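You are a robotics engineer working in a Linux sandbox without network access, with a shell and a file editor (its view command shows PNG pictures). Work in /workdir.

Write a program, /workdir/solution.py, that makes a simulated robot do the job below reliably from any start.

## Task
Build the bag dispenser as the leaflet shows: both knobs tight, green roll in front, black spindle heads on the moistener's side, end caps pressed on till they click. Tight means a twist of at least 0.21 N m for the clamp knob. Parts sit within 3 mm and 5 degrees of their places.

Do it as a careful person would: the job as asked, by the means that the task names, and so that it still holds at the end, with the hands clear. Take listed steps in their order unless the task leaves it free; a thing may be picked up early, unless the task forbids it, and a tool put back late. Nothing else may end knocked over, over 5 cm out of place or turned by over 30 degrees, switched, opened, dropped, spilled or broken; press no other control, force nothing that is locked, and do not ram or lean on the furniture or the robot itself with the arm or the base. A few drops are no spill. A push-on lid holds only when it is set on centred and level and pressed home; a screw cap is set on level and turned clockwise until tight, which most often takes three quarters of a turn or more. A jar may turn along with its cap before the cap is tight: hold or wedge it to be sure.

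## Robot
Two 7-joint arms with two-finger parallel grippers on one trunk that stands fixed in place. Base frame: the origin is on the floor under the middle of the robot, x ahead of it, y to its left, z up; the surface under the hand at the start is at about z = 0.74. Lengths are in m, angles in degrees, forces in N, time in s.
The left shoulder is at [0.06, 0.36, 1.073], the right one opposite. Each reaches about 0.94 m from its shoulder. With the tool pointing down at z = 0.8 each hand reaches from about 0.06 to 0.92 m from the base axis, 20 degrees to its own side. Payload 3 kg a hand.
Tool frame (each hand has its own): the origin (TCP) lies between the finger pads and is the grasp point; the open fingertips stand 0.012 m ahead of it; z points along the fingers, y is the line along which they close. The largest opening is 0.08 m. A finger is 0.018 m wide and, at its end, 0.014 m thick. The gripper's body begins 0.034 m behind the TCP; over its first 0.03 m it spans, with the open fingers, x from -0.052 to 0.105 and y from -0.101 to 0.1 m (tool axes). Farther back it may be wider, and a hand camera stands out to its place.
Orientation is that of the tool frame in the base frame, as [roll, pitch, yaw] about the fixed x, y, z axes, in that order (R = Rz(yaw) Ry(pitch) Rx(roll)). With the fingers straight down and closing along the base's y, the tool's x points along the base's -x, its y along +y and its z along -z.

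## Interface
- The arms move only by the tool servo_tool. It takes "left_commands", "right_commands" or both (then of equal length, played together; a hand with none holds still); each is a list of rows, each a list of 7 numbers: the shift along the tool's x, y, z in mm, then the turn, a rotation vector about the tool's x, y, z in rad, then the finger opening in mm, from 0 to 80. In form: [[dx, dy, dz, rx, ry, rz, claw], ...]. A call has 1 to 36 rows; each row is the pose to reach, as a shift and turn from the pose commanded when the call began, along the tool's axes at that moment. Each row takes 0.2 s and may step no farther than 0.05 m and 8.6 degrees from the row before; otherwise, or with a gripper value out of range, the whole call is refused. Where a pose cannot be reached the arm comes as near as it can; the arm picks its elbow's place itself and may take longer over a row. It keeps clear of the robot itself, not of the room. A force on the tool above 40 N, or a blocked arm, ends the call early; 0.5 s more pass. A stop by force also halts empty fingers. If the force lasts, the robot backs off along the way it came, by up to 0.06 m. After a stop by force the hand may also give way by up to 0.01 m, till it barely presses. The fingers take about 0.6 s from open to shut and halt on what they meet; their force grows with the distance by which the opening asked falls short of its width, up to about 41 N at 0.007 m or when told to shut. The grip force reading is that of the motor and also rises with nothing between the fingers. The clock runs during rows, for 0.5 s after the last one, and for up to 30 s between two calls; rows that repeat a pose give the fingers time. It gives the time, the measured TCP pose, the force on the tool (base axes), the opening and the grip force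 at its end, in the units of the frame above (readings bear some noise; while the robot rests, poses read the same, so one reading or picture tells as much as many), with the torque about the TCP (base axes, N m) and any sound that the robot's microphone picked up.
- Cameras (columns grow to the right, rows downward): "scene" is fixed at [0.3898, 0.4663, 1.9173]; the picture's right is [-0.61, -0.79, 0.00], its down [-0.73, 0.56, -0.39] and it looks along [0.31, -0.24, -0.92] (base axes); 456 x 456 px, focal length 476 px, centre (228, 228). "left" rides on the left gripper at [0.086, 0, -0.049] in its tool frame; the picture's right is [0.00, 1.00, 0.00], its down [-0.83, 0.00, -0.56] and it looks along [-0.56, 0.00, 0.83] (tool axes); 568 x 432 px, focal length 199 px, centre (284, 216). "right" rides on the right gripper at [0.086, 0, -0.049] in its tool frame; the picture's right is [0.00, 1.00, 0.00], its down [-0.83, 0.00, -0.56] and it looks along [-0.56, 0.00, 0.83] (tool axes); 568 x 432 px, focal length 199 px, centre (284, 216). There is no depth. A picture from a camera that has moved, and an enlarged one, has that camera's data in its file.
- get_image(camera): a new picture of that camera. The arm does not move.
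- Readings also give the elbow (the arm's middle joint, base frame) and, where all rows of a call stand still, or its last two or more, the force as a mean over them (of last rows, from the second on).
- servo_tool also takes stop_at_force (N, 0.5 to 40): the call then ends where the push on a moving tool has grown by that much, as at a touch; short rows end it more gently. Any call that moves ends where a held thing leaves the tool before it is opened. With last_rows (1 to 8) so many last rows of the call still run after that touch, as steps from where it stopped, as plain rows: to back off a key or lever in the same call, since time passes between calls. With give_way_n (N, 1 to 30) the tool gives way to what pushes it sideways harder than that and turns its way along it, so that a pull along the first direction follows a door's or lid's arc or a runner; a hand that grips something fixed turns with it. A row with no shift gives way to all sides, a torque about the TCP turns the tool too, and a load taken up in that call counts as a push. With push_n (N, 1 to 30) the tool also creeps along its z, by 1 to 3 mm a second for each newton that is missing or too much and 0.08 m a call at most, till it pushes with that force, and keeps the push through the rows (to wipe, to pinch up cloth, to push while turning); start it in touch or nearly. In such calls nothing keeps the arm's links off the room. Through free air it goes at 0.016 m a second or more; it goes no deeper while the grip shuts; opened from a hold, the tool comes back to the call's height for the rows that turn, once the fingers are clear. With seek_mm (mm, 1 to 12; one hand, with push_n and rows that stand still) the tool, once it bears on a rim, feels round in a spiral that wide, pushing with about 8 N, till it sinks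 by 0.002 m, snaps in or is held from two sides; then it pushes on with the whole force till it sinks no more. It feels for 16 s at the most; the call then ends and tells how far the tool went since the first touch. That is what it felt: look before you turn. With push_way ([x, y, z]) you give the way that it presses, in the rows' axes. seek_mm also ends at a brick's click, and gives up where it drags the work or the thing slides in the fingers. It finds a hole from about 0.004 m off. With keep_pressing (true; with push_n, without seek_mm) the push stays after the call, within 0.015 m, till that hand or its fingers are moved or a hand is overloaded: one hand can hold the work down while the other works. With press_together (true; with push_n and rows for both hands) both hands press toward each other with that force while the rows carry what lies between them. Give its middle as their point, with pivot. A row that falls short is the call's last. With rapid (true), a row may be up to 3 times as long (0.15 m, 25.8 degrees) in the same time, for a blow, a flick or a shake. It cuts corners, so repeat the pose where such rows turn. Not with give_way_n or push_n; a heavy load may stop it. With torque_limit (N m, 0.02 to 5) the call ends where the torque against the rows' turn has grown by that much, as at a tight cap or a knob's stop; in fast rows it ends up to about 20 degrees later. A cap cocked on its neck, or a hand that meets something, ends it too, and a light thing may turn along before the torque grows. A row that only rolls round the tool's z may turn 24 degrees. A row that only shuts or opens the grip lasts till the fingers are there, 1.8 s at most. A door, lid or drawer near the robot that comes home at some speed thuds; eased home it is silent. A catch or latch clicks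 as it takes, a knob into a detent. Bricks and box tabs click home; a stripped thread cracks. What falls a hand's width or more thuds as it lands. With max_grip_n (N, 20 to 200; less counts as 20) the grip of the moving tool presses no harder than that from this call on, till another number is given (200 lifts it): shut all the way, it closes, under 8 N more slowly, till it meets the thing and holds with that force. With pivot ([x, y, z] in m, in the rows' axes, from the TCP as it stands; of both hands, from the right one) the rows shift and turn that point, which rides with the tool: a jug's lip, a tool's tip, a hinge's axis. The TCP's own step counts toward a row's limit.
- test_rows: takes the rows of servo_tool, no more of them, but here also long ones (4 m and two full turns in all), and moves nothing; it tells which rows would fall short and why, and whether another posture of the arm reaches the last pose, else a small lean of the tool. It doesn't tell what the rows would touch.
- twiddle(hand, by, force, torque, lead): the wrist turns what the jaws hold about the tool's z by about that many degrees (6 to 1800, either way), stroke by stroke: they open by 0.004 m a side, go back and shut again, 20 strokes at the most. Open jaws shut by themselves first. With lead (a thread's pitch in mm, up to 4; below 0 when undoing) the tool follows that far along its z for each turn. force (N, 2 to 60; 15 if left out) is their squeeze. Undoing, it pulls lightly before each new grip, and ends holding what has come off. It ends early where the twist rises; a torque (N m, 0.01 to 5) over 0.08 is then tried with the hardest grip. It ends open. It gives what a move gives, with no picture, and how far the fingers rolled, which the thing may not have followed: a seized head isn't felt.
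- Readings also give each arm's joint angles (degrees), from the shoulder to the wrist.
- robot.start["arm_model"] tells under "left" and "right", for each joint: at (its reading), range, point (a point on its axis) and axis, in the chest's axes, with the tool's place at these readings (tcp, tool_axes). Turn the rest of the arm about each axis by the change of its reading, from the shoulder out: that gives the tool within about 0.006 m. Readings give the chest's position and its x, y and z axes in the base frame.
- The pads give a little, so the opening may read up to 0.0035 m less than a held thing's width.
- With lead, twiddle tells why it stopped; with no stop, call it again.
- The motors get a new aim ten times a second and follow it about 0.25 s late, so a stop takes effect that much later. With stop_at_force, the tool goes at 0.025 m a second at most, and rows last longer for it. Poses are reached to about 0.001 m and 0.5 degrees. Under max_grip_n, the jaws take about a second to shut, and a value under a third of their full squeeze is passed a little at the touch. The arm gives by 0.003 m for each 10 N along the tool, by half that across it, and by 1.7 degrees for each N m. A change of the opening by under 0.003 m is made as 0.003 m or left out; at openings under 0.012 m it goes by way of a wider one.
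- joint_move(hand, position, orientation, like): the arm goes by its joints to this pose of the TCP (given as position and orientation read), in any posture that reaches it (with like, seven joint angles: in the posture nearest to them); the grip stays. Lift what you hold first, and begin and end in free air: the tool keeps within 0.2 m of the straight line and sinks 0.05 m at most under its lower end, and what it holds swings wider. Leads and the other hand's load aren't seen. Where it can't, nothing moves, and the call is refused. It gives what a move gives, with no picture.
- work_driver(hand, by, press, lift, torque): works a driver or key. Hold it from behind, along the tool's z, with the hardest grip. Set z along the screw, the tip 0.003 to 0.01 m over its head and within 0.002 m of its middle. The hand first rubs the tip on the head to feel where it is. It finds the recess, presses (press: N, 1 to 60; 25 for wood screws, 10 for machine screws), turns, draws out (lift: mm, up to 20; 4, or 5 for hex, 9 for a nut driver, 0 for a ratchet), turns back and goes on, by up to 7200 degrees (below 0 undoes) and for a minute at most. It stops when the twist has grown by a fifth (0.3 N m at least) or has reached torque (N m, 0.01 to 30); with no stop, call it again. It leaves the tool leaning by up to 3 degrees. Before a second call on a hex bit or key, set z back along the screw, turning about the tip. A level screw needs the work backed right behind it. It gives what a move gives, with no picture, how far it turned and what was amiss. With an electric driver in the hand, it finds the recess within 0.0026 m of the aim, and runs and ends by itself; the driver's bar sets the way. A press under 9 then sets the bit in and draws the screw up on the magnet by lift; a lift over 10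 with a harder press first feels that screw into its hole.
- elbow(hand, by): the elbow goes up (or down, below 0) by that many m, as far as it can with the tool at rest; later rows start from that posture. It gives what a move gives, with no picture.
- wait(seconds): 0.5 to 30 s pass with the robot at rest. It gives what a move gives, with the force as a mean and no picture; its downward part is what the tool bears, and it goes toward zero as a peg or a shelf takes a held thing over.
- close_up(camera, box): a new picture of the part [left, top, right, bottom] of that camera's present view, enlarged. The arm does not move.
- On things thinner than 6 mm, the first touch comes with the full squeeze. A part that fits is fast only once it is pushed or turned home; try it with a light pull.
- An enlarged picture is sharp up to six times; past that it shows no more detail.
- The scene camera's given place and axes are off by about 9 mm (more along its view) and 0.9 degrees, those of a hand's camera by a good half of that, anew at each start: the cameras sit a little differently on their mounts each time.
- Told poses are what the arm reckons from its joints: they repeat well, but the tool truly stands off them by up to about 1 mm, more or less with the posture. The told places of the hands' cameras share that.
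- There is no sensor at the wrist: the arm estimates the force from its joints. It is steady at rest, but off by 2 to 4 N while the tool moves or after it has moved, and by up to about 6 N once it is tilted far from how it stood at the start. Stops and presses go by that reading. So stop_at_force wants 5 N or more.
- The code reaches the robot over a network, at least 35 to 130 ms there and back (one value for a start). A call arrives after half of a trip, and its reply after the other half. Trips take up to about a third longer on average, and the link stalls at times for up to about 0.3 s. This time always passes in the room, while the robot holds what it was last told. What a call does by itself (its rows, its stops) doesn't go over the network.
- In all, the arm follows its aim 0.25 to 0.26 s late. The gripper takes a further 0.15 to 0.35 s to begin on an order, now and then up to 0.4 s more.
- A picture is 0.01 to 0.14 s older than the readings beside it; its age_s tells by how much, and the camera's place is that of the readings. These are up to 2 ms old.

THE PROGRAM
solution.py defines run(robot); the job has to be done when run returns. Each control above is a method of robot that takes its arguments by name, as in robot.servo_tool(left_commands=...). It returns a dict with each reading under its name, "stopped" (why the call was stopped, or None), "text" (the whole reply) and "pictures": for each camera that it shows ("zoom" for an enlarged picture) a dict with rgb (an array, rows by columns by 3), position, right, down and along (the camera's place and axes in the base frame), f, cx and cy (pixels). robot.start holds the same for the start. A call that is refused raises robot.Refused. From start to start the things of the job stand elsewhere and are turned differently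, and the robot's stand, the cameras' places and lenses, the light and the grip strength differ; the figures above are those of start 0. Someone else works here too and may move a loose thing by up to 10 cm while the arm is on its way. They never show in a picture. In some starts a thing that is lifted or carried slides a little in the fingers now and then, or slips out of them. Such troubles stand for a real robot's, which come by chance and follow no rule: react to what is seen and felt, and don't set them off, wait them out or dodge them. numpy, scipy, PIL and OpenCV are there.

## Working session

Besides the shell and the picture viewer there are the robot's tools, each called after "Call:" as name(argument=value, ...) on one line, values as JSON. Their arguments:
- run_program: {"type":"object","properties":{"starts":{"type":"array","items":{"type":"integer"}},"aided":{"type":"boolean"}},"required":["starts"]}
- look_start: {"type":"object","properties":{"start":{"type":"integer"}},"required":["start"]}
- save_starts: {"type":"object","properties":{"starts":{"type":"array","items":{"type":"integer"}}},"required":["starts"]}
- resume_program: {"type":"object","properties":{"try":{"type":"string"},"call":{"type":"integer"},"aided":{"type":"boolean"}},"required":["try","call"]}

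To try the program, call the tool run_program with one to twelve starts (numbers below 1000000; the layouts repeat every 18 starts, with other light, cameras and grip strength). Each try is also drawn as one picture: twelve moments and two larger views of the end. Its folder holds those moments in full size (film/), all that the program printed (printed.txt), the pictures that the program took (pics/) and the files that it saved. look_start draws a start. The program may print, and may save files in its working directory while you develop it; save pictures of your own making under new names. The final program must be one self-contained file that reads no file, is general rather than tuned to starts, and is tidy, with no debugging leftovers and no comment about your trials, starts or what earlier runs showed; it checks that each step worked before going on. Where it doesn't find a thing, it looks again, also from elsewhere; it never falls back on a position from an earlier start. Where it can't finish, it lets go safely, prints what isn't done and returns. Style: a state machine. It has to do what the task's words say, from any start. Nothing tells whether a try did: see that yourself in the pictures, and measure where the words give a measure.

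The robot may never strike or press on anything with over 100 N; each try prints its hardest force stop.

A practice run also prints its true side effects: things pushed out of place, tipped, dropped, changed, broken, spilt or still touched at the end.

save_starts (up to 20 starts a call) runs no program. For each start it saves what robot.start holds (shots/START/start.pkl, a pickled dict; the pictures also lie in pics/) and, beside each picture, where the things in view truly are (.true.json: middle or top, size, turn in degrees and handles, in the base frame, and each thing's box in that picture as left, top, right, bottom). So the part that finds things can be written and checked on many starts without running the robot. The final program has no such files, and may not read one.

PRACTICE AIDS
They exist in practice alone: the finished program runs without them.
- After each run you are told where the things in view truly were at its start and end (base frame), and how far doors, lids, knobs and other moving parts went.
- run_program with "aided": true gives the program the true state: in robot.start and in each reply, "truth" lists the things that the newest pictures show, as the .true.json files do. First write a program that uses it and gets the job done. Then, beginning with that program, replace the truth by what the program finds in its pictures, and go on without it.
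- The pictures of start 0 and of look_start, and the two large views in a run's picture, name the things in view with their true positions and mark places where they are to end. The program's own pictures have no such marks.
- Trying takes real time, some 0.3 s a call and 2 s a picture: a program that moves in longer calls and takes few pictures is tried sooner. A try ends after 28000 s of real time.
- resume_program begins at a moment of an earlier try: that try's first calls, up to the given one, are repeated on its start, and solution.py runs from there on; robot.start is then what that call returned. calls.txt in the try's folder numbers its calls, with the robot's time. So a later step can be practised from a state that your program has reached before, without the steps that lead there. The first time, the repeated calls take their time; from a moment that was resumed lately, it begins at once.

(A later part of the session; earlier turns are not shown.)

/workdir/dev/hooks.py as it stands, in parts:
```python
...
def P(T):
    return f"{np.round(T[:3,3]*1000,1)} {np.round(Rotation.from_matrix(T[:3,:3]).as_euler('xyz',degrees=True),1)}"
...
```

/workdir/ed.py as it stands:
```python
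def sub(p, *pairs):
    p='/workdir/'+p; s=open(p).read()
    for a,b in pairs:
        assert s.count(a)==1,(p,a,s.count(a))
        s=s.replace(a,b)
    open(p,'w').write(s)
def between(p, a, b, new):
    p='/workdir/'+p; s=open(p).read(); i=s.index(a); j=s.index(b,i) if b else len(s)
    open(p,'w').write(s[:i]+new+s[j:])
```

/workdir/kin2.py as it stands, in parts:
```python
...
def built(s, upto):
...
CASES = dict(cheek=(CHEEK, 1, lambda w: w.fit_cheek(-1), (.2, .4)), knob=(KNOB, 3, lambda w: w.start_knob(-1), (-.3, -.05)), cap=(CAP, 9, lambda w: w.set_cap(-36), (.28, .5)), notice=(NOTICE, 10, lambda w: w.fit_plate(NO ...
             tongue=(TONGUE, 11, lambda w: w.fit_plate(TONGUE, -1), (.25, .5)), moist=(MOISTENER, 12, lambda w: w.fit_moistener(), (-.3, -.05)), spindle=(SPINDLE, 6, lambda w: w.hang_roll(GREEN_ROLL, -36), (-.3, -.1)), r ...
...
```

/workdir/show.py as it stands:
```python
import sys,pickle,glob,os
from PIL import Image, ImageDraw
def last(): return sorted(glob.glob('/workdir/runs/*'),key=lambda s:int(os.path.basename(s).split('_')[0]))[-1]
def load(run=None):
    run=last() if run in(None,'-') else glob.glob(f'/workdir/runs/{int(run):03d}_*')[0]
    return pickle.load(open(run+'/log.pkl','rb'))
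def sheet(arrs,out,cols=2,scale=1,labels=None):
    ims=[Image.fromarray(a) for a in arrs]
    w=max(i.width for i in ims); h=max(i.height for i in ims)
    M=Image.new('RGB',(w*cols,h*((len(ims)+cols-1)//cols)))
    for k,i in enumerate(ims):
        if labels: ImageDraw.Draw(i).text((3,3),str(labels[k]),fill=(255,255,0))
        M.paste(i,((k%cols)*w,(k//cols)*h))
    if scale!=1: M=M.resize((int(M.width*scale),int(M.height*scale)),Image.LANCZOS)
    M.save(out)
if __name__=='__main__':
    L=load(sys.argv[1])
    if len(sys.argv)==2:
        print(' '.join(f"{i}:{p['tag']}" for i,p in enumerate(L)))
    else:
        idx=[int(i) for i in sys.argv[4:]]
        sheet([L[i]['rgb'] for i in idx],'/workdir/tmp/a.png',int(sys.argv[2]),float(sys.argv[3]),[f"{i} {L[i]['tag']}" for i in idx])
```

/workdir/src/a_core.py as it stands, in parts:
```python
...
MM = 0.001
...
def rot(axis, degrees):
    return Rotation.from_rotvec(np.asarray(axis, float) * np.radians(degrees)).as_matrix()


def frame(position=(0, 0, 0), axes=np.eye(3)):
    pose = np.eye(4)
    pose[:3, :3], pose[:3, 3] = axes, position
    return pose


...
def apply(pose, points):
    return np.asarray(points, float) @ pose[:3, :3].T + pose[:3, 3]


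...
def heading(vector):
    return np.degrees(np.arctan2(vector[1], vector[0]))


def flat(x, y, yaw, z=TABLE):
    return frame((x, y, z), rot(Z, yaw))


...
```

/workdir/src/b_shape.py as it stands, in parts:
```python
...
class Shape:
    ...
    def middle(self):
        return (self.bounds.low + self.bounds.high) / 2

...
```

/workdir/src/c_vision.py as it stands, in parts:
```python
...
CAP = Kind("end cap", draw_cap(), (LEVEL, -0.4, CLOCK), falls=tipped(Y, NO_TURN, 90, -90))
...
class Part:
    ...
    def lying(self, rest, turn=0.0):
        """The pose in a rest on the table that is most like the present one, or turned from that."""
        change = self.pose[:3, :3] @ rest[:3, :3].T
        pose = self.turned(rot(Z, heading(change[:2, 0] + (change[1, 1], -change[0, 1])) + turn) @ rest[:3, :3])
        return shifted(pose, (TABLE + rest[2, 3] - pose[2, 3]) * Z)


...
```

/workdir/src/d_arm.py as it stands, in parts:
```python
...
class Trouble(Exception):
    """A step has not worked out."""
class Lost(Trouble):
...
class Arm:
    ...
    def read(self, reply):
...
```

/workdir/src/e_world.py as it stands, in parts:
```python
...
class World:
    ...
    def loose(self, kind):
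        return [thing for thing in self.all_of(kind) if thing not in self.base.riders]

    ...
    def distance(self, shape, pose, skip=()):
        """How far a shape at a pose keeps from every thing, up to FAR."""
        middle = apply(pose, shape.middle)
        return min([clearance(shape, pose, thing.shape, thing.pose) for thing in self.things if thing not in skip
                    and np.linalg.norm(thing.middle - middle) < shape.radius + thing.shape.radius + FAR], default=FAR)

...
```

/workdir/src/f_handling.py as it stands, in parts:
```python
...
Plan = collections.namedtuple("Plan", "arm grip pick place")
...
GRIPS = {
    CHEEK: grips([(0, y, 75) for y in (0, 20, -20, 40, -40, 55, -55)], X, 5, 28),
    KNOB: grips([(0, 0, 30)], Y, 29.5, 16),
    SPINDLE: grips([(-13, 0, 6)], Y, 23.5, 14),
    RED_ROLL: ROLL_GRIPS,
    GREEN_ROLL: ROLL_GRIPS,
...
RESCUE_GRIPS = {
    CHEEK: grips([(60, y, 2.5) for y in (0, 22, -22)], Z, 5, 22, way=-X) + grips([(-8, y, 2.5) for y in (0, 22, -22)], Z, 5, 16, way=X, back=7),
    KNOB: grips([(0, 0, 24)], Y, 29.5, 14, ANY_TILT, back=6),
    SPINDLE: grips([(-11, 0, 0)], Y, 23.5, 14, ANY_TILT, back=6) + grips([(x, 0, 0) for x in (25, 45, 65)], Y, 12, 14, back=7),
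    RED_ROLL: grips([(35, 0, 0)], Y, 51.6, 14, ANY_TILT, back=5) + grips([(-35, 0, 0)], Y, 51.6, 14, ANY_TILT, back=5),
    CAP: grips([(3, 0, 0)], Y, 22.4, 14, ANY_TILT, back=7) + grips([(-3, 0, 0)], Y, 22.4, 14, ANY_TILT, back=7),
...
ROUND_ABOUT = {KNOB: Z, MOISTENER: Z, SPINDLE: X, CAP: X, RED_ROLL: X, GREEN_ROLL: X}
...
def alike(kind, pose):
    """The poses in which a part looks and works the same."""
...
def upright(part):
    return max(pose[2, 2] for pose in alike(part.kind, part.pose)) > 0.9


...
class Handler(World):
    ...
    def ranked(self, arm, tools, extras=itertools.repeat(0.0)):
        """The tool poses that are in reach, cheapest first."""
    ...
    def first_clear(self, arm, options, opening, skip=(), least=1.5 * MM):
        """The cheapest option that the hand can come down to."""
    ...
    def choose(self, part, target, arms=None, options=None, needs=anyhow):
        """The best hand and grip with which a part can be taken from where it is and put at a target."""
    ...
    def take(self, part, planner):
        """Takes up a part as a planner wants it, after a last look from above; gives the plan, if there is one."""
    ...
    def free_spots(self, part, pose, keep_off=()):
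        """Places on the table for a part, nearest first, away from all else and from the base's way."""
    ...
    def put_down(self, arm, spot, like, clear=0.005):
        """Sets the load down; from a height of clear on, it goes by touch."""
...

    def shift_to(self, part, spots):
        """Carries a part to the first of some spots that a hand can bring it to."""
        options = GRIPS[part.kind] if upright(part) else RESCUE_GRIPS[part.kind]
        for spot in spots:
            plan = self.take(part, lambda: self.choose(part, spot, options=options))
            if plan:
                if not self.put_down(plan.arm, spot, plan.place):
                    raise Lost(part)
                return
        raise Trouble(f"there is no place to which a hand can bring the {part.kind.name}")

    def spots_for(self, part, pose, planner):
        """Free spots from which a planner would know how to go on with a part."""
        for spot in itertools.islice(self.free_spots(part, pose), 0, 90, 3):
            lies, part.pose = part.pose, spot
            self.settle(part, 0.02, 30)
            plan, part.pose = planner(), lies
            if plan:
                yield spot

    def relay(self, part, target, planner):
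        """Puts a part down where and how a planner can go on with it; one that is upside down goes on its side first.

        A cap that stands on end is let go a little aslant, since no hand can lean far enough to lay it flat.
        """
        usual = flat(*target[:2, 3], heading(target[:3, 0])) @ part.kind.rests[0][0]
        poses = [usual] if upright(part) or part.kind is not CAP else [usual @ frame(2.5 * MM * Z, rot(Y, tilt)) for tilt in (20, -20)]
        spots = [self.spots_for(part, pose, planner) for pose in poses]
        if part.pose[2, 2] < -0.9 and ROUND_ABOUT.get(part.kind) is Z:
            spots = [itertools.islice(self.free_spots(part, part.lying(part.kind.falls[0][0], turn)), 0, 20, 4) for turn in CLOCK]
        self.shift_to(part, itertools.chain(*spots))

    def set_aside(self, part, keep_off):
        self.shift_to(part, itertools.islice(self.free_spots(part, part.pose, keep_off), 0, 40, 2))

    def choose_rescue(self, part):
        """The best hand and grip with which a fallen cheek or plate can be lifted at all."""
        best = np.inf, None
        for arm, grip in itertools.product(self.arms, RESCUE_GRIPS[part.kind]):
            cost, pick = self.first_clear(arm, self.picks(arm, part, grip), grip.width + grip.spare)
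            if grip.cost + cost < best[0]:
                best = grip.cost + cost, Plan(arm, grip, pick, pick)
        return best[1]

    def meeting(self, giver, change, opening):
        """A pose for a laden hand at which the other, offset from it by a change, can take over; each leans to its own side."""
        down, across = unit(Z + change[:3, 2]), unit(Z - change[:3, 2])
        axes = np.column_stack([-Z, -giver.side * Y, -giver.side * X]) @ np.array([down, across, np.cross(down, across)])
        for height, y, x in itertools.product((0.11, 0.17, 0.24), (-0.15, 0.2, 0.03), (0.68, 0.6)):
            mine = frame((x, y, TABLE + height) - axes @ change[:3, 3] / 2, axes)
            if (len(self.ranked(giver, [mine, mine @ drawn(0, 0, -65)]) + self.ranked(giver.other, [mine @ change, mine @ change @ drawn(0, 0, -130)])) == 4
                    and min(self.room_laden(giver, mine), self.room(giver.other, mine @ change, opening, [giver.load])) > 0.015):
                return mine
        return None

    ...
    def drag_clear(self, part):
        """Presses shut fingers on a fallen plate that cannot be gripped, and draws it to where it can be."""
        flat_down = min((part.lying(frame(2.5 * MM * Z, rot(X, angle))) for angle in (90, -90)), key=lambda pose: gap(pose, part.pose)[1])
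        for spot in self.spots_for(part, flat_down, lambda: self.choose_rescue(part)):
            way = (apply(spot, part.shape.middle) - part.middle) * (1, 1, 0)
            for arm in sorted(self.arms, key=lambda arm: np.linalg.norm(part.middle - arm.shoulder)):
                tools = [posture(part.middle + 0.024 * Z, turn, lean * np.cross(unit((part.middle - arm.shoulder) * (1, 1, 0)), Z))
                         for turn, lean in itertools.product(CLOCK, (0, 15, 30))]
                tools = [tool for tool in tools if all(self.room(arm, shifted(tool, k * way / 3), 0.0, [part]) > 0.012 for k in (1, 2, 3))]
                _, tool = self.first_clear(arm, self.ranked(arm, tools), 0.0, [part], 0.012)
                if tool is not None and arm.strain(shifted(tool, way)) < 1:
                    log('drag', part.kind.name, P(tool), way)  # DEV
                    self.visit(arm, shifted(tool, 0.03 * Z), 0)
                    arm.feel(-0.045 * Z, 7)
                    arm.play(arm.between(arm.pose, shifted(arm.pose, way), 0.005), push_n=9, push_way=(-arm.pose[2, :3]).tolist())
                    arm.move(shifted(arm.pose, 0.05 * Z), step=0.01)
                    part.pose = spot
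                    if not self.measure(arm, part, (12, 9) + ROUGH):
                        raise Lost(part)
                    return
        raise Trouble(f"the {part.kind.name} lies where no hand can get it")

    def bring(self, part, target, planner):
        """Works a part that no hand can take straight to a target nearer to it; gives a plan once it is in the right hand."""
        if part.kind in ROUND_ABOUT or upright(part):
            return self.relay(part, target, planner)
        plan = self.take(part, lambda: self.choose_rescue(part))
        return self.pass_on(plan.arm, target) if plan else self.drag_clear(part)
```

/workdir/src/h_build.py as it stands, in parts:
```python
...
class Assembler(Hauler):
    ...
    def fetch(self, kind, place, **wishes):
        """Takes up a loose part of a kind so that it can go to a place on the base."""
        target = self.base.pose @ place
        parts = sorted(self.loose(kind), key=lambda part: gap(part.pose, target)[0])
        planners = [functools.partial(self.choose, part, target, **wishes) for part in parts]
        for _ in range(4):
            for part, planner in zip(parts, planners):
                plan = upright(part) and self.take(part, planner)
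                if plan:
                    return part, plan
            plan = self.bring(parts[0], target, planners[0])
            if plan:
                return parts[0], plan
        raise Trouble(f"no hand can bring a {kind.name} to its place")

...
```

```bash
cd /workdir && cat src/g_base.py src/i_job.py dev/hooks.py kin2.py
```

```text
# ---------------------------------------------------------------- turning the base to face the robot

FACING, STEP_TURN, STEP_LENGTH, AXLE = -90.0, 5.0, 0.015, 0.145
BEST_PLACE = np.array([0.665, 0.04])
FIXTURES = (LEAFLET, REST, BLOCK, NOTICE, TONGUE, SPINDLE)
ELBOW_ROOM = Shape(30)
ELBOW_ROOM.rod((0, 0, 55), (0, 0, 100), 100)
Step = collections.namedtuple("Step", "x y turns stud move")


class Route:
    """A way for the base to a place where both hands can work on it with its front toward the robot.

    A hand lifts one stud a little; the base then trails on its far edge like a cart on its axle.
    """

    def __init__(self, world):
        self.world, self.yaw = world, heading(world.base.pose[:3, 0])
        others = [thing for thing in world.things if thing is not world.base]
        self.fixed = footprints([thing for thing in others if thing.kind in FIXTURES])
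        self.movable = footprints([thing for thing in others if thing.kind not in FIXTURES])
        self.plate = np.stack(np.meshgrid(np.linspace(-0.142, 0.142, 21), np.linspace(-0.088, 0.088, 13), [0]), -1).reshape(-1, 3)
        self.offsets = functools.cache(self.offsets)

    def offsets(self, turns):
        cells = np.round(self.plate @ rot(Z, self.yaw + turns * STEP_TURN).T / CELL).astype(int)
        return cells[:, 0] * self.fixed.shape[1] + cells[:, 1]

    def pose(self, step):
        return flat(step.x, step.y, self.yaw + step.turns * STEP_TURN)

    def rooms(self, step):
        row, column = round((step.x - AREA[0][0]) / CELL), round((step.y - AREA[0][1]) / CELL)
        cells = self.offsets(step.turns) + row * self.fixed.shape[1] + column
        return self.fixed.take(cells, mode="clip").min(), self.movable.take(cells, mode="clip").min()

    def askew(self, step):
        return abs(wrap(self.yaw + step.turns * STEP_TURN - FACING))

    def will_do(self, step, slack=0.0):
        """Facing the robot, well on the table, and with its back within the left hand's reach."""
        return (self.askew(step) < 3 + 300 * slack and step.x > self.world.top.front + 0.095 - slack and step.y < 0.14 + slack
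                and math.hypot(step.x + 0.012, 0.36 - step.y) < 0.775 + slack)

    def inset(self, step):
        """How far the studs, pins and ring keep from the table's edge, on which they can catch."""
        yaw = math.radians(self.yaw + step.turns * STEP_TURN)
        cos, sin = math.cos(yaw), math.sin(yaw)
        nearest = min(-STUD * abs(cos) - 4, -83 * abs(cos) - 24 * abs(sin) - 3, RING[0] * cos - RING[1] * sin - 24.5)
        return step.x + nearest * MM - self.world.top.front

    def stretch(self, step, stud):
        """How far a stud is from the nearer shoulder."""
        yaw, arm = math.radians(self.yaw + step.turns * STEP_TURN), stud * STUD * MM
        return math.hypot(step.x + arm * math.cos(yaw) - 0.06, abs(step.y + arm * math.sin(yaw)) - 0.36)

    def following(self, step):
        yaw = math.radians(self.yaw + step.turns * STEP_TURN)
        for stud, move in itertools.product((1, -1), ((1, 0), (-1, 0), (0, 1), (0, -1))):
            ahead = STEP_LENGTH * move[0] - stud * AXLE
            axle = step.x + ahead * math.cos(yaw), step.y + ahead * math.sin(yaw)
            after = yaw + math.radians(STEP_TURN) * move[1]
            cos, sin = stud * math.cos(after), stud * math.sin(after)
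            x, y = axle[0] + AXLE * cos, axle[1] + AXLE * sin
            on_table = min(x - 0.035, axle[0] - 0.088 * abs(sin) - 0.006) > self.world.top.front and abs(y) < 0.3
            following = Step(x, y, step.turns + move[1], stud, move)
            if on_table and max(self.stretch(step, stud), self.stretch(following, stud)) < 0.78:
                yield following

    def plan(self, stud=0):
        """The steps from where the base is; none if it may stay. Loose parts may lie in their way."""
        start = Step(*self.world.base.pose[:2, 3], 0, stud, None)
        if self.will_do(start, 0.006):
            return []
        margins = np.minimum(0.012, np.array(self.rooms(start)) - CELL / 2)
        queue, seen, order = [(0.0, 0, 0.0, (start,), False)], set(), itertools.count(1)
        while queue:
            _, _, cost, steps, arrived = heapq.heappop(queue)
            last = steps[-1]
            key = round(last.x / 0.008), round(last.y / 0.008), last.turns, last.stud
            if arrived:
                return list(steps[1:])
            if key in seen or abs(last.turns) * STEP_TURN > 280:
                continue
            seen.add(key)
            if self.will_do(last):
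                total = cost + 3 * math.hypot(last.x - BEST_PLACE[0], 0.6 * (last.y - BEST_PLACE[1]))
                heapq.heappush(queue, (total, next(order), total, steps, True))
            for step in self.following(last):
                fixed, movable = self.rooms(step)
                if fixed >= margins[0]:
                    tightness = 1 + 100 * max(0.0, 0.03 - min(fixed, movable)) + 0.5 * (self.inset(step) < 0.008)
                    total = (cost + (0.022 if step.move[1] else 0.015) * tightness + 0.12 * (movable < margins[1])
                             + 0.4 * (step.stud != last.stud) + 0.08 * (step.move != last.move))
                    heapq.heappush(queue, (total + 0.008 * self.askew(step), next(order), total, steps + (step,), False))
        raise Trouble("there is no way to turn the base toward the robot")

    def swept(self, steps):
        """The room that the base and the hand on its stud take up along some steps."""
        return [(shape, self.pose(step) @ drawn(x * step.stud, 0, 0)) for step in steps for shape, x in ((BASE.shape, 0), (ELBOW_ROOM, STUD))]

    def in_the_way(self, steps):
        base = self.world.base
        return [thing for thing in self.world.things if thing is not base and thing.kind not in FIXTURES
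                and min(clearance(base.shape, self.pose(step), thing.shape, thing.pose) for step in steps)
                < min(0.006, clearance(base.shape, base.pose, thing.shape, thing.pose) - 3 * MM)]


class Hauler(Handler):
    stud = 0

    def stud_tool(self, pose, stud, angle, height=26):
        """The tool on a stud of the base, turned by an angle against the base."""
        return posture(apply(pose, np.array([stud * STUD, 0, height]) * MM), heading(pose[:3, 0]) + angle)

    def steps_followed(self, arm, angle, route, leg):
        """The leading steps through which one grip on a stud can go."""
        tool = self.stud_tool(self.base.pose, leg[0].stud, angle)
        if arm.strain(tool) > 1 or self.room(arm, tool, 0.024, [self.base]) < 0.006:
            return []
        for count, step in enumerate(leg):
            before, tool = tool, self.stud_tool(route.pose(step), step.stud, angle)
            if (arm.strain(tool) > 1 or abs(arm.turn_of(tool) - arm.turn_of(before)) > 90
                    or self.room(arm, tool, 0.024, [self.base]) < 0.006):
                return leg[:count]
        return leg

    def haul(self, route, steps):
        """Takes a stud and leads the base through a run of like steps; gives the number of steps done.

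        The stud creeps out along the pads, so the fingers close as nearly as they can along the way it goes.
        """
        stud, move = steps[0].stud, steps[0].move
        run = list(itertools.takewhile(lambda step: (step.stud, step.move) == (stud, move), steps[:7]))
        insets = [route.inset(step) for step in run]
        climbs = min(insets) < 0.025 and insets[-1] >= insets[0]
        options = []
        for arm, angle in itertools.product(self.arms, range(0, 360, 15)):
            skew = abs(wrap(angle - 90 * move[0], 180))
            leg = self.steps_followed(arm, angle, route, run[:3] if climbs or skew > 15 else run)
            distance, turn = gap(arm.pose, self.stud_tool(self.base.pose, stud, angle))
            if leg:
                options.append((skew / 20 + distance * 4 + turn / 100 - len(leg), skew, arm, angle, leg))
        if not options:
            tool = self.stud_tool(self.base.pose, stud, 0)
            self.set_aside(min(self.loose(CHEEK), key=lambda cheek: gap(cheek.pose, tool)[0]), route.swept(steps))
            return 0
        _, skew, arm, angle, leg = min(options, key=lambda option: option[0])
        self.visit(arm, shifted(self.stud_tool(self.base.pose, stud, angle), 0.04 * Z), 24)
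        if not self.measure(arm, self.base):
            raise Lost(self.base)
        tool = self.stud_tool(self.base.pose, stud, angle)
        arm.move(tool, step=0.015)
        arm.set_claw(0)
        if not 0.004 < arm.opening < 0.011:
            raise Lost(self.base)
        tools = [tool] + [self.stud_tool(route.pose(step), stud, angle) for step in leg]
        tools[-1] = shifted(tools[-1], 1.5 * MM * unit(tools[-1][:3, 3] - tools[-2][:3, 3]))
        corners = [tool] + [shifted(corner, (0.011 if climbs else 0.007) * Z) for corner in tools] + [tools[-1]]
        pace = 0.004 if climbs or skew > 15 else 0.01
        reply = arm.play([pose for a, b in zip(corners, corners[1:]) for pose in arm.between(a, b, pace)], tool)
        log('   haul', len(leg), move, arm.name, angle, skew, arm.force, round(arm.opening*1000,1), P(arm.pose))  # DEV
        self.base.pose = route.pose(leg[-1])
        arm.set_claw(24)
        arm.move(shifted(arm.pose, 0.04 * Z), step=0.015)
        if reply["stopped"] or not self.measure(arm, self.base, (12, 9) + ROUGH):
            raise Lost(self.base)
        return len(leg)

    def square_base(self):
        """Follows a route for as long as the base keeps to it; tells whether the base is in place."""
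        route = Route(self)
        steps = route.plan(self.stud)
        if not steps:
            return True
        blockers = route.in_the_way(steps)
        log('route', len(steps), [b.kind.name for b in blockers], P(self.base.pose))  # DEV
        if blockers:
            self.set_aside(blockers[0], route.swept(steps))
        while steps and not blockers:
            count = self.haul(route, steps)
            if not count:
                break
            distance, askew = gap(self.base.pose, route.pose(steps[count - 1]))
            self.stud, steps = steps[0].stud, steps[count:]
            if distance > 0.007 or askew > 2.5:
                break
        return False


# ---------------------------------------------------------------- the job

class State(enum.Enum):
    SURVEY = "find all the parts"
    BASE = "turn the base toward the robot"
    CHEEKS = "set the cheeks on the base"
    KNOBS = "screw both knobs tight"
    ROLLS = "hang the rolls on their spindles"
    CAPS = "press the end caps on"
    PLATES = "set the notice plate and the tongue bar in their notches"
    MOISTENER = "put the moistener in its ring"
    INSPECT = "check the finished dispenser"
    RECOVER = "clear the hands"
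    GIVE_UP = "stop safely"
    END = "end"


STEPS = list(State)[1:list(State).index(State.INSPECT) + 1]
ROLLS = ((RED_ROLL, HOLE[0]), (GREEN_ROLL, -HOLE[0]))
PATIENCE, MOST_HAULS = 6, 30


class Job(Assembler):
    """The state machine. Each state skips what is already done, so after any trouble the job begins again at SURVEY."""

    def __init__(self, robot):
        super().__init__(robot)
        self.setbacks = collections.Counter()
        self.step, self.hauls = STEPS[0], 0
        self.fast = set()

    def run(self):
        state = State.SURVEY
        while state is not State.END:
            self.step = state if state in STEPS else self.step
            log('STATE', state.name)  # DEV
            try:
                state = getattr(self, "on_" + state.name.lower())()
            except Trouble as trouble:
                print(f"While trying to {state.value}: {trouble}.")
                log('TROUBLE', state.name, trouble)  # DEV
                self.setbacks[state] += 1
                state = State.RECOVER if self.setbacks[state] < PATIENCE else State.GIVE_UP
            if self.base: snap(self, state.name)  # DEV

    def fitted(self, kind, place):
        return next((part for part in self.base.riders
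                     if part.kind is kind and np.linalg.norm(self.offset(part, place)) < 0.012), None)

    def on_survey(self):
        views = self.tour(0.04 * (0, 1, -1)[self.setbacks[State.SURVEY] % 3])
        missing = self.retake_stock(views) if self.base else self.take_stock(views)
        report(self)  # DEV
        if missing:
            raise Trouble("not found: " + ", ".join(kind.name for kind in missing))
        return State.BASE

    def on_base(self):
        if self.base.riders or self.square_base():
            return State.CHEEKS
        self.hauls += 1
        return State.BASE if self.hauls < MOST_HAULS else State.GIVE_UP

    def on_cheeks(self):
        for side in (1, -1):
            if not self.fitted(CHEEK, cheek_place(side)):
                self.fit_cheek(side)
        return State.KNOBS

    def on_knobs(self):
        for side in (1, -1):
            knob = self.fitted(KNOB, knob_place(side)) or self.start_knob(side)
            if knob not in self.fast:
                self.tighten(knob, side)
                self.fast.add(knob)
        return State.ROLLS

    def on_rolls(self):
        for kind, y in ROLLS:
            if not self.fitted(kind, roll_place(y)):
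                self.hang_roll(kind, y)
        return State.CAPS

    def on_caps(self):
        for _, y in ROLLS:
            cap = self.fitted(CAP, cap_place(y)) or self.set_cap(y)
            if cap not in self.fast:
                self.press_cap(cap, y)
                self.fast.add(cap)
        if not self.fitted(NOTICE, plate_place(1)):
            for kind, y in ROLLS:
                self.centre_roll(self.fitted(kind, roll_place(y)), y)
        return State.PLATES

    def on_plates(self):
        for kind, side in ((NOTICE, 1), (TONGUE, -1)):
            if not self.fitted(kind, plate_place(side)):
                self.draw_near(self.all_of(kind)[0], plate_place(side))
                self.fit_plate(kind, side)
        self.push_back()
        return State.MOISTENER

    def on_moistener(self):
        if not self.fitted(MOISTENER, MOISTENER_PLACE):
            self.fit_moistener()
        return State.INSPECT

    def on_inspect(self):
        """Looks at the dispenser from both ends and measures every part against the base."""
        views = []
        for side in (1, -1):
            arm = self.hand_for(side)
            self.visit(arm, self.base.pose @ posture(np.array([side * 90, 0, 190]) * MM, 90 + 90 * side), 80)
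            views.append(arm.look())
            self.park(arm)
        fit([self.base], views, self.things, ROUGH[2:] + FINE[2:], AS_SEEN)
        for part in self.base.riders:
            before = part.pose
            fit([part], views, self.things, ROUGH[2:] + FINE[2:], ASTRAY)
            log('   final', part.kind.name, round(part.support, 2), D(inv(before) @ part.pose))  # DEV
            part.pose = before
        print("The dispenser is built.")
        return State.END

    def clear_hands(self):
        for arm in sorted(self.arms, key=lambda arm: arm.load is not None):
            if arm.load:
                self.unload(arm)
            elif arm.pose[2, 3] < TABLE + 0.16:
                self.release(arm)
            self.park(arm)

    def on_recover(self):
        self.clear_hands()
        return State.SURVEY

    def on_give_up(self):
        print("Not done: " + "; ".join(step.value for step in STEPS[STEPS.index(self.step):]) + ".")
        try:
            self.clear_hands()
        except Trouble as trouble:
            print(f"The hands could not be cleared: {trouble}.")
        return State.END


def run(robot):
    Job(robot).run()


# ================= DEV HOOKS =================
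import pickle, os, time as _time
np.set_printoptions(suppress=True, precision=2, linewidth=200)
DEV = dict(world=None, n=0, calls=0, t=0)
KINDS = {k.name: k for k in list(globals().values()) if isinstance(k, Kind) and k is not FULL_BLOCK}
def P(T):
    return f"{np.round(T[:3,3]*1000,1)} {np.round(Rotation.from_matrix(T[:3,:3]).as_euler('xyz',degrees=True),1)}"
def D(T):
    v = untwist(T); return f"{np.round(v[:3]*1000,2)} {np.round(np.degrees(v[3:]),2)}"
def log(*a): print(f"[{DEV['calls']} {DEV['t']:.0f}s v{DEV['n']}]", *a, flush=True)
_look = Arm.look
def look(self, *a, **k):
    v = _look(self, *a, **k); DEV['calls'] += 1
    os.makedirs('v', exist_ok=True); w = DEV['world']
    pickle.dump(dict(rgb=v.rgb, f=v.focal, c=v.centre, tool=v.tool, name=self.name, opening=self.opening, mount=self.mount, tone=self.table_tone,
                     things=[(t.kind.name, t.pose, t.holder and t.holder.name) for t in w.things] if w else []), open(f"v/{DEV['n']:03d}.pkl", 'wb'))
    v.id = DEV['n']; DEV['n'] += 1
    return v
Arm.look = look
_call = Arm.call
def call(self, control, **k):
    r = _call(self, control, **k); DEV['calls'] += 1; DEV['t'] = r['time_s']
    opts = {a: b for a, b in k.items() if 'commands' not in a}
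    if r['stopped'] or r.get('heard') or opts or DEV.get('verbose'):
        log('   ', self.name, control, opts, P(self.pose), 'F', self.force, 'M', self.torque, 'w', round(self.opening*1000,1), r[self.name+'_finger_force'], '|', r['stopped'], {a: b for a, b in r.items() if a not in DEV['keys'] and 'joints allow' not in a and 'stopped in' not in a and 'mean force' not in a})
    return r
Arm.call = call
_winit = World.__init__
def winit(self, robot):
    _winit(self, robot); DEV['world'] = self; DEV['keys'] = set(robot.start) | {'truth'}
World.__init__ = winit
def report(w):
    for t in w.things: log('    stock', t.kind.name, np.round(t.middle*1000,1), P(t.pose), round(t.support,2))
    for a in w.arms: log('    mount', a.name, D(inv(MOUNT) @ a.mount))
def snap(w, tag):
    """state for resume_program, keyed by the number of calls made so far"""
    idx = {id(t): k for k, t in enumerate(w.things)}
    st = dict(top=tuple(w.top), things=[(t.kind.name, t.kind is FULL_BLOCK, t.pose, t.holder and t.holder.name, [idx[id(r)] for r in t.riders]) for t in w.things],
              arms=[(a.mount, a.table_tone, a.claw, a.width, a.pose, a.opening) for a in w.arms], calls=DEV['calls'], extra=dict(fast=[idx[id(t)] for t in getattr(w, 'fast', ()) if id(t) in idx], home=w.block_home))
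    os.makedirs('s', exist_ok=True); pickle.dump(st, open(f"s/{DEV['calls']}.pkl", 'wb')); log('SNAP', tag)
def restore(w, path):
    st = pickle.load(open(path, 'rb')); w.top = TableTop(*st.get('top', (0.552,-.5,.65))); DEV['calls'] = st['calls']
    w.things = [Part(BLOCK if n == 'plate block' else KINDS[n], p) for n, full, p, h, r in st['things']]
    for t, (n, full, p, h, r) in zip(w.things, st['things']):
        t.riders = [w.things[k] for k in r]
        if h: t.holder = getattr(w, h); t.holder.load = t
    for a, v in zip(w.arms, st['arms']): a.mount, a.table_tone, a.claw, a.width, a.pose, a.opening = v
    w.base = w.all_of(BASE)[0]
    w.block = w.all_of(BLOCK)[0]
    if st['extra']: w.fast = {w.things[k] for k in st['extra']['fast']}; w.block_home = st['extra']['home']
_ainit = Arm.__init__
def ainit(self, robot, name):
    if name + '_position' not in robot.start:
        robot.start.update({h + k: v for h in HANDS for k, v in (('_position', [0,0,0]), ('_orientation', [0,0,0]), ('_gripper_width', 0.0), ('_contact_force', [0,0,0]), ('_torque', [0,0,0]))})
    _ainit(self, robot, name)
Arm.__init__ = ainit
_measure = World.measure
def measure(self, arm, part, *a, **k):
    b = part.pose; ok = _measure(self, arm, part, *a, **k)
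    log('   measure', arm.name, part.kind.name, 'held' if part.holder else '', round(part.support, 2), D(inv(b) @ part.pose))
    return ok
World.measure = measure
import builtins
_out = open('log.txt', 'w') if __name__ != '__main__' and 'TOP' not in globals() and not os.path.exists('/workdir/tmp/offline.%d' % os.getpid()) and os.getcwd() != '/workdir' else None
def log(*a):
    line = ' '.join(map(str, (f"[{DEV['calls']} {DEV['t']:.0f}s v{DEV['n']}]", *a)))
    print(line, file=_out, flush=True)
# offline: fallen parts on a half-built dispenser; does the planner get each to its place?
from kin import *
import io, contextlib, copy
def built(s, upto):
    w, rb = dry(s); w.base.pose = flat(rng.uniform(.65, .72), rng.uniform(.02, .13), -90)
    order = [(CHEEK, cheek_place(1)), (CHEEK, cheek_place(-1)), (KNOB, knob_place(1)), (KNOB, knob_place(-1)), (RED_ROLL, roll_place(36)), (SPINDLE, spindle_place(36)), (GREEN_ROLL, roll_place(-36)), (SPINDLE, spindle_place(-36)),
             (CAP, cap_place(36)), (CAP, cap_place(-36)), (NOTICE, plate_place(1)), (TONGUE, plate_place(-1))]
    for k, p in order[:upto]:
        t = w.loose(k)[0]; w.block.riders = [r for r in w.block.riders if r is not t]; w.mount(t, p)
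    w.things = [t for t in w.things if t is w.base or t in w.base.riders or t.kind in FIXTURES or not t.overlaps(w.base) or t.move_to(next(w.free_spots(t, t.pose))) is None]
    for a in w.arms: a.pose = posture((.48, .52 * a.side, 1.03), 0)
    return w, rb
CASES = dict(cheek=(CHEEK, 1, lambda w: w.fit_cheek(-1), (.2, .4)), knob=(KNOB, 3, lambda w: w.start_knob(-1), (-.3, -.05)), cap=(CAP, 9, lambda w: w.set_cap(-36), (.28, .5)), notice=(NOTICE, 10, lambda w: w.fit_plate(NOTICE, 1), (.25, .5)),
             tongue=(TONGUE, 11, lambda w: w.fit_plate(TONGUE, -1), (.25, .5)), moist=(MOISTENER, 12, lambda w: w.fit_moistener(), (-.3, -.05)), spindle=(SPINDLE, 6, lambda w: w.hang_roll(GREEN_ROLL, -36), (-.3, -.1)), roll=(GREEN_ROLL, 6, lambda w: w.hang_roll(GREEN_ROLL, -36), (.3, .45)))
for name in sys.argv[1].split(','):
    kind, upto, act, ys = CASES[name]
    for seed in map(int, sys.argv[2:]):
        rng = np.random.default_rng(seed); w, rb = built(seed % 18, upto); t = w.loose(kind)[0]; w.block.riders = [r for r in w.block.riders if r is not t]
        ways = kind.falls[:1] * 2 + kind.rests[:1] if kind in SLOTS else kind.rests[:1] if kind is SPINDLE else kind.falls; k = seed % len(ways)
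        while True:
            t.pose = flat(rng.uniform(.6, .85), rng.uniform(*ys), rng.uniform(0, 360)) @ ways[k][0]
            if w.distance(t.shape, t.pose, [t]) > .002 and apply(t.pose, t.shape.cloud)[:, 0].min() > .555: break
        t0 = time.time(); start = P(t.pose)
        try: act(w); res = 'OK'
        except Trouble as e: res = 'FAIL ' + str(e)
        print(name, seed, k, start, res, f'{time.time()-t0:.0f}s', [l.split()[0] for l in LINES if l[0] != ' '], dict(rb.warn), flush=True)
```

```bash
cd /workdir && cat kin.py build.py dev/m_drop.py lg.sh ed.py
```

```text
# offline kinematic harness: whole job on true layouts, no vision, no physics
from off import *
import time, traceback
QUIET = os.environ.get('V') is None
LINES = []
def log(*a):
    line = ' '.join(map(str, a)); LINES.append(line)
    if not QUIET: print(line, flush=True)
import off
for k, v in dict(log=log, snap=lambda *a: None, report=lambda *a: None).items(): setattr(off, k, v)
class Refused(Exception): pass
class Fake:
    Refused = Refused
    def __init__(self, w): self.w = w; self.t = 0; self.calls = 0; self.warn = collections.Counter(); self.picks = 0; self.held = {}
    def width(self, arm, pose):
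        pts = np.stack(np.meshgrid([-6, 0, 6], np.arange(-40, 40.1, .5), [-4, 2, 8, 11]), -1).reshape(-1, 3) * MM
        pts = pts[np.abs(pts[:, 1]) <= arm.opening / 2 + 1e-4]
        ys = [pts[t.shape.distance(apply(inv(t.pose) @ pose, pts)) < 0, 1] for t in self.w.things]
        for t, y in zip(self.w.things, ys):
            if t.kind is CHEEK and len(y): return 0.005
        ys = np.concatenate(ys); return float(np.ptp(ys)) if len(ys) else 0.0
    def servo_tool(self, **k):
        r = dict(stopped=None, time_s=self.t, text='x'); self.calls += 1
        for a in self.w.arms:
            pose, opening = a.pose, a.opening; rows = k.get(a.name + '_commands')
            if rows:
                assert 1 <= len(rows) <= 36
                prev = a.pose
                for n, row in enumerate(rows):
                    pose = a.pose @ twist(np.r_[np.array(row[:3]) * MM, row[3:6]]); d, an = gap(prev, pose); prev = pose
                    if d > .0501 or an > 8.6: raise Refused(f'step {d} {an}')
                    where = next(f.name for f in traceback.extract_stack()[::-1] if f.name not in ('servo_tool', 'call', 'play', 'move', 'travel', 'visit', 'settle', 'feel', 'set_claw', '<genexpr>')) if n == 0 else where
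                    if a.strain(pose) > 1.15: self.warn[f'strain {where}'] += 1
                    if n % 2 == 0 or n == len(rows) - 1:
                        if clearance(a.hand(), pose, a.other.hand(), a.other.pose) < 0.012: self.warn[f'hands {where}'] += 1
                        if where not in ('haul', 'slide_block', 'back_up', 'centre_roll', 'seat', 'put_down', 'set_cap', 'press_cap', 'release', 'grasp'):
                            if self.w.room(a, pose, a.opening, [a.load]) < -1 * MM: self.warn[f'room {where}'] += 1
                self.t += .2 * len(rows) + .5
                claw = rows[-1][6] * MM
                opening = claw if claw > 0 else a.opening if a.load else self.width(a, pose)
            r.update({a.name + '_position': pose[:3, 3], a.name + '_orientation': Rotation.from_matrix(pose[:3, :3]).as_euler('xyz', degrees=True),
                      a.name + '_gripper_width': opening, a.name + '_contact_force': [0, 0, 0], a.name + '_torque': [0, 0, 0], a.name + '_finger_force': 0})
        return r
class Dry(Job):
    def measure(self, *a, **k): return True
    def sight(self, *a, **k): pass
    def on_survey(self): self.tour(); return State.BASE
    def tighten(self, knob, side):
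        arm = self.hand_for(side); self.visit(arm, shifted(self.over_knob(side), 0.03 * Z), 42); arm.move(self.over_knob(side)); knob.pose = self.base.pose @ knob_place(side)
        arm.move(shifted(self.over_knob(side), 0.06 * Z))
    def squeeze(self): return True
    def inspect(self, *a, **k): return np.zeros(3)
    def on_inspect(self): self.done = True; return State.END
Arm.look = lambda *a, **k: None
Arm.call = off._call
def dry(s):
    t = true_world(s); w = Dry(t.left.robot); w.things, w.base, w.block, w.top = t.things, t.base, t.block, t.top; w.done = False
    for c in w.all_of(CAP):
        if c.pose[1, 0] > 0: c.pose = c.pose @ drawn(0, 0, 0, 180)
    rb = Fake(w)
    for a in w.arms: a.robot = rb
    LINES.clear(); return w, rb
def summary(s, w, rb, t0):
    takes = [l.split()[1] for l in LINES if l.startswith('take')]
    print(s, 'OK ' if w.done else 'FAIL', f'{time.time()-t0:.0f}s sim {rb.t:.0f} hauls', sum('haul' in l for l in LINES), 'takes', len(takes), dict(collections.Counter(takes) - collections.Counter(cheek=2, knob=2, red=1, green=1, spindle=2, end=2, notice=1, tongue=1, moistener=1)),
          dict(rb.warn), set(l[:110] for l in LINES if 'TROUBLE' in l), flush=True)
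if __name__ == '__main__':
    import io, contextlib
    for s in map(int, sys.argv[1:]):
        t0 = time.time(); w, rb = dry(s)
        with contextlib.redirect_stdout(io.StringIO() if QUIET else sys.stdout): w.run()
        summary(s, w, rb, t0)
import sys,glob
s=''.join(open(f).read() for f in sorted(glob.glob('/workdir/src/*.py')))
if len(sys.argv)==1: s=''.join(l for l in s.splitlines(True) if not l.rstrip().endswith('# DEV'))
else:
    s+=open('/workdir/dev/hooks.py').read()
    if len(sys.argv)>2: s+='\n'+'\n'.join(sys.argv[2:])+'\n'
    s+=open(f'/workdir/dev/m_{sys.argv[1]}.py').read()
compile(s,'solution.py','exec');open('/workdir/solution.py','w').write(s);print(len(s.splitlines()),'lines')
def drop(w, part, high, rng, tilt=0):
    target = shifted(part.pose, np.r_[(np.array([.7, .1]) - part.pose[:2, 3]) * .3, .1])
    plan = w.take(part, target)
    if not plan: log('noplan', part.kind.name); return
    arm = plan.arm; part = arm.load
    spot = next(w.free_spots(part, shifted(w.lying(part.kind, part.pose), np.r_[(np.array([.72, .1]) - part.pose[:2, 3]) * .2, 0])), part.pose)
    a = rng.random() * 6.28; way = np.array([np.cos(a) * .5, np.sin(a), 0])
    w.visit(arm, shifted(arm.pose, np.r_[spot[:2, 3] - part.pose[:2, 3], .05] - .06 * way))
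    arm.let_go(); claw = min(80, arm.opening / MM + 8)
    rows = []
    for k in range(6):
        arm.claw = claw if k >= 1 else 0
        rows += arm.rows([shifted(arm.pose, way * .018 * (k + 1) * high)], arm.pose)
    arm.call('servo_tool', **{arm.name + '_commands': rows})
    log('dropped', part.kind.name, high, P(part.pose))
    part.pose = shifted(part.pose, -(.035 + .05 * high) * Z + way * .06 * high)
    arm.move(shifted(arm.pose, .06 * Z))
    if part.kind in SLOTS: part.pose = flat(*part.pose[:2, 3], heading(part.pose[:3, 0])) @ part.kind.falls[0][0] @ drawn(0, 0, -20)
    return [part]
def run(robot):
    w = Job(robot); w.on_survey(); snap(w, 'start')
    rng = np.random.default_rng(int(abs(robot.start['left_position'][0]) * 1e4))
    gone = []
    for kind in (NOTICE, TONGUE, KNOB, CAP, MOISTENER, SPINDLE, CHEEK):
        for part in w.loose(kind)[:1 + (kind is KNOB)]:
            try: gone += drop(w, part, 1, rng) or []
            except Trouble as t:
                log('TROUBLE', t)
                for a in w.arms:
                    a.let_go()
                    try: w.release(a)
                    except Trouble: pass
    log('TOUR'); w.tour(); snap(w, 'end')
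    for part in gone:
        log('ROUND', part.kind.name)
        r = part.shape.radius; part.shape.radius = r + .02
        try: w.look_round(part)
        except Trouble as t: log('TROUBLE', t)
        part.shape.radius = r
#!/bin/bash
# lg.sh RUN_start from to [extra grep -v]
grep -v "SNAP\|stock\|mount \|trials\|servo_tool {} .*None\|${4:-zzzz}" runs/$1/log.txt | awk -v a=${2:-0} -v b=${3:-99999} '{c=substr($1,2)+0; if(c>=a&&c<=b)print}' | sed 's/  */ /g; s/stopped in row/row/; s/the force on the tool changed by as much as was asked.*/touch/; s/\[ /[/g' | cut -c1-${W:-170}
def sub(p, *pairs):
    p='/workdir/'+p; s=open(p).read()
    for a,b in pairs:
        assert s.count(a)==1,(p,a,s.count(a))
        s=s.replace(a,b)
    open(p,'w').write(s)
def between(p, a, b, new):
    p='/workdir/'+p; s=open(p).read(); i=s.index(a); j=s.index(b,i) if b else len(s)
    open(p,'w').write(s[:i]+new+s[j:])
```

```bash
cd /workdir && python3 build.py full && cat off.py | head -60 && cat > tmp/dbg1.py <<'EOF'
import sys; sys.path.insert(0,'/workdir'); sys.argv=['x','none']
src=open('/workdir/kin2.py').read().split("for name in sys.argv[1]")[0]
exec(src)
kind, upto, act, ys = CASES['knob']
for seed in (0,1,2):
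    rng = np.random.default_rng(seed); w, rb = built(seed % 18, upto); t = w.loose(kind)[0]
    ways = kind.falls; k = seed % len(ways)
    while True:
        t.pose = flat(rng.uniform(.6, .85), rng.uniform(*ys), rng.uniform(0, 360)) @ ways[k][0]
        if w.distance(t.shape, t.pose, [t]) > .002 and apply(t.pose, t.shape.cloud)[:, 0].min() > .555: break
    print(seed, P(t.pose))
    spot = next(w.free_spots(t, flat(.7,.3,0)))
    for arm in w.arms:
        for grip in RESCUE_GRIPS[kind]:
            picks = w.picks(arm, t, grip); places = w.ranked(arm, [p @ grip.pose for p in alike(kind, spot)])
            if picks and places:
                print(arm.name, P(grip.pose), len(picks), len(places), round(w.first_clear(arm, picks, grip.width+grip.spare)[0],2), round(w.first_clear(arm, places, grip.width+.004, [t], .0005)[0],2))
EOF
python3 tmp/dbg1.py
```

```text
2268 lines
# offline helpers: exec the sources, load logged views
import glob,os,sys,pickle,json,types
exec(''.join(open(f).read() for f in sorted(glob.glob('/workdir/src/*.py'))))
exec(open('/workdir/dev/hooks.py').read())
from show import sheet
TOP=[c for c in list(globals().values()) if isinstance(c,type) and issubclass(c,World)][-1]
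def rundir(r):
    if r in(None,'-'):return sorted(glob.glob('/workdir/runs/*'),key=lambda s:int(os.path.basename(s).split('_')[0]))[-1]
    r=str(r).split('.')
    return sorted(glob.glob(f'/workdir/runs/{int(r[0]):03d}_*'+(f'start{r[1]}' if r[1:] else '')))[0]
def fake(start=0):
    rb=types.SimpleNamespace(start=pickle.load(open(f'/workdir/shots/{start}/start.pkl','rb')));return TOP(rb)
def views(r,ids,w=None,restore=True):
    w=w or fake();out=[]
    for i in ids:
        d=pickle.load(open(f'{rundir(r)}/v/{i:03d}.pkl','rb'));a=getattr(w,d['name']);a.pose=d['tool'];a.opening=d['opening']
        if restore:
            a.mount=d['mount'];a.table_tone=d['tone'];w.things=[Part(KINDS[n],p) for n,p,h in d['things']]
            for t,(n,p,h) in zip(w.things,d['things']):t.holder=h and getattr(w,h)
        v=View(a,dict(rgb=d['rgb'],f=d['f'],cx=d['c'][0]+.5,cy=d['c'][1]+.5));v.id=i;out.append(v)
    return w,out
def draw(v,things,r=10):
    im=v.rgb.copy()
    for t in things:
        p=apply(t.pose,t.shape.seen_from(apply(inv(t.pose),v.camera[:3,3]))[0]);px,_,ok=v.shows(p,things)
        for u in px[ok]:cv2.circle(im,(int(u[0]*16),int(u[1]*16)),r,(255,0,255),-1,cv2.LINE_AA,4)
    return im
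def over(vs,things,cols=2,scale=1,out='/workdir/tmp/a.png'):sheet([draw(v,things) for v in vs],out,cols,scale,[v.id for v in vs])
def truth(s):
    T={}
    for c in ['scene','left','right']:
        for t in json.load(open(f'/workdir/shots/{s%18}/pics/000_{c}.true.json'))['things']:T[(t['name'],tuple(t['centre']))]=t
    return list(T.values())
if __name__=='__main__':
    # off.py RUN cols scale [raw] ids..  : logged views with the model as it stood when each was taken
    raw='raw' in sys.argv;ids=[int(a) for a in sys.argv[4:] if a!='raw'];ims=[]
    for i in ids:
        w,(v,)=views(sys.argv[1],[i]);ims.append(v.rgb if raw else draw(v,w.things))
    sheet(ims,'/workdir/tmp/a.png',int(sys.argv[2]),float(sys.argv[3]),ids)
COL=dict(table=(90,60,40),grey=(220,220,220),black=(60,60,160),wood=(200,170,90),green=(0,200,0),blue=(0,200,255),red=(255,0,0),orange=(255,140,0))
def maskim(v):
    im=np.zeros_like(v.rgb)
    for k,c in COL.items():im[v.masks[k]]=c
    im[~v.past_hand]//=3
    return im
def true_world(s):
    w=fake(s%18);w.top=TableTop(.552,-.5,.65)
    for t in truth(s):
        n,c,y=t['name'],t['centre'],t['yaw'];F=flat(c[0],c[1],y)
        k={'dispenser base':(BASE,drawn(0,0,0)),'dispenser cheek':(CHEEK,drawn(-28.5,0,0)),'clamp knob':(KNOB,drawn(0,0,0)),'roll spindle':(SPINDLE,drawn(0,-63,26,90) if np.cos(np.radians(y))>0 else drawn(0,63,26,-90)),
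           'red produce roll':(RED_ROLL,drawn(0,0,25.8,90)),'green produce roll':(GREEN_ROLL,drawn(0,0,25.8,90)),'finger moistener':(MOISTENER,drawn(0,0,0)),'end cap':(CAP,drawn(0,0,11.2,90)),
           'spindle rest':(REST,drawn(0,0,0)),'tongue bar':(FULL_BLOCK,drawn(0,28,0))}.get(n)
        if k:w.things.append(Part(k[0],F@k[1]))
    w.things.append(Part(LEAFLET,flat(.96,-.05,0)@LEAFLET.rests[0][0]))
    w.base=w.all_of(BASE)[0]
    if w.all_of(FULL_BLOCK):w.unpack(w.all_of(FULL_BLOCK)[0])
    return w
0 [ 610.2 -295.9  748.6] [  0.   72.5 -67.2]
1 [636.  -62.8 754.6] [-112.3   90.     0. ]
left [ 3.   0.  29.2] [180. -30. 180.] 3 11 inf 1.2
left [ 4.2  0.  28.2] [180. -45. 180.] 7 7 inf inf
left [ 5.2  0.  27. ] [180. -60. 180.] 7 5 inf inf
left [-5.2  0.  27. ] [180. -60.   0.] 7 5 inf inf
left [-4.2  0.  28.2] [180. -45.   0.] 7 7 inf inf
left [-3.   0.  29.2] [180. -30.   0.] 3 11 inf 1.2
2 [ 803.6 -277.   771. ] [180.   0.  36.]<sys>:0: UserWarning: Gimbal lock detected. Setting third angle to zero since it is not possible to uniquely determine all angles.
```

```bash
cd /workdir && python3 - <<'EOF'
from ed import *
between('src/f_handling.py', '    def shift_to(self, part, spots):', '    def set_aside(', '''    def shift_to(self, part, spots):
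        """Carries a part to the first of some spots that a hand can bring it to."""
        options = GRIPS[part.kind] if upright(part) else [plan.grip for plan in self.rescues(part)]
        for spot in spots if options else ():
            plan = self.take(part, lambda: self.choose(part, spot, options=options))
            if plan:
                if not self.put_down(plan.arm, spot, plan.place):
                    raise Lost(part)
                return
        raise Trouble(f"there is no place to which a hand can bring the {part.kind.name}")

    def spots_for(self, part, poses, planner):
        """Free spots, near some poses, from which a planner would know how to go on with a part."""
        spots = itertools.chain(*zip(*(itertools.islice(self.free_spots(part, pose), 0, 240, 3 + len(poses)) for pose in poses)))
        for spot in spots:
            lies, part.pose = part.pose, spot
            plan, part.pose = planner(), lies
            if plan:
                yield spot

    def relay(self, part, target, planner):
        """Puts a part down where a planner can go on with it, for a target that is out of the first hand's reach."""
        poses = [flat(*place[:2], heading(target[:3, 0])) @ part.kind.rests[0][0] for place in (target[:3, 3], (target[:3, 3] + part.middle) / 2)]
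        self.shift_to(part, self.spots_for(part, poses, planner))

    def stand_up(self, part, target):
        """Turns a fallen round part the right way up. One that is upside down or hemmed in is first laid elsewhere.

        A cap that stands on end is let go a little aslant, since no hand can lean far enough to lay it flat.
        """
        def righted():
            usual = flat(*part.middle[:2], heading(target[:3, 0])) @ part.kind.rests[0][0]
            return [usual @ frame(2.5 * MM * Z, rot(Y, tilt)) for tilt in (20, -20)] if part.kind is CAP else [usual]

        def planner():
            return any(self.choose(part, pose, options=RESCUE_GRIPS[part.kind]) for pose in righted())

        rest, turns = part.kind.falls[0]
        laid = [part.lying(rest, turn) for turn in turns[::2]] + [part.pose] * (part.kind is CAP)
        self.shift_to(part, itertools.chain(self.spots_for(part, righted(), lambda: True), self.spots_for(part, laid, planner)))

''')
between('src/f_handling.py', '    def choose_rescue(self, part):', '    def meeting(', '''    def rescues(self, part):
        """The ways in which a fallen part can be lifted at all, the best first."""
        found = []
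        for arm, grip in itertools.product(self.arms, RESCUE_GRIPS[part.kind]):
            cost, pick = self.first_clear(arm, self.picks(arm, part, grip), grip.width + grip.spare)
            if pick is not None:
                found.append((grip.cost + cost, Plan(arm, grip, pick, pick)))
        return [plan for _, plan in sorted(found, key=lambda option: option[0])]

''')
sub('src/f_handling.py', ('self.spots_for(part, flat_down, lambda: self.choose_rescue(part))', 'self.spots_for(part, [flat_down], lambda: self.rescues(part))'),
('''        if part.kind in ROUND_ABOUT or upright(part):
            return self.relay(part, target, planner)
        plan = self.take(part, lambda: self.choose_rescue(part))
''', '''        if upright(part):
            return self.relay(part, target, planner)
        if part.kind in ROUND_ABOUT:
            return self.stand_up(part, target)
        plan = self.take(part, lambda: next(iter(self.rescues(part)), None))
'''))
sub('src/h_build.py', ('''        for _ in range(4):
            for part, planner in zip''', '''        for _ in range(5):
            for part, planner in zip'''))
EOF
timeout 560 python3 kin2.py knob,moist 0 1 2 3 4 5 2>&1 | grep -v Gimbal
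```

```text
knob 0 0 [ 610.2 -295.9  748.6] [  0.   72.5 -67.2] OK 10s ['take', 'take', 'take', 'take'] {}
knob 1 1 [636.  -62.8 754.6] [-112.3   90.     0. ] OK 12s ['take', 'take', 'take'] {}
knob 2 2 [ 803.6 -277.   771. ] [180.   0.  36.] FAIL there is no place to which a hand can bring the knob 82s [] {}
knob 3 0 [ 800.3 -154.5  748.6] [ 0.  72.5 33.9] OK 6s ['take', 'take', 'take', 'take'] {}
knob 4 1 [ 844.1 -279.8  754.6] [141.4  90.    0. ] OK 7s ['take', 'take', 'take', 'take'] {}
knob 5 2 [ 728.8 -228.5  771. ] [-180.     0.  -160.6] FAIL there is no place to which a hand can bring the knob 79s [] {}
moist 0 0 [ 610.2 -295.9  760. ] [67.2 90.   0. ] OK 33s ['take', 'take', 'take'] {}
moist 1 1 [636.  -62.8 772.5] [180.    0.  -67.7] OK 134s ['take', 'take', 'take'] {'room take': 1}
moist 2 0 [ 803.6 -277.   760. ] [144.  90.   0.] OK 13s ['take', 'take', 'take'] {'room take': 1}
moist 3 1 [ 800.3 -154.5  772.5] [-180.     0.  -146.1] FAIL there is no place to which a hand can bring the moistener 135s [] {}
moist 4 0 [ 844.1 -279.8  760. ] [141.4  90.    0. ] OK 13s ['take', 'take', 'take'] {}
moist 5 1 [ 728.8 -228.5  772.5] [-180.     0.  -160.6] OK 27s ['take', 'take', 'take'] {'strain take': 4, 'strain grasp': 4}
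```

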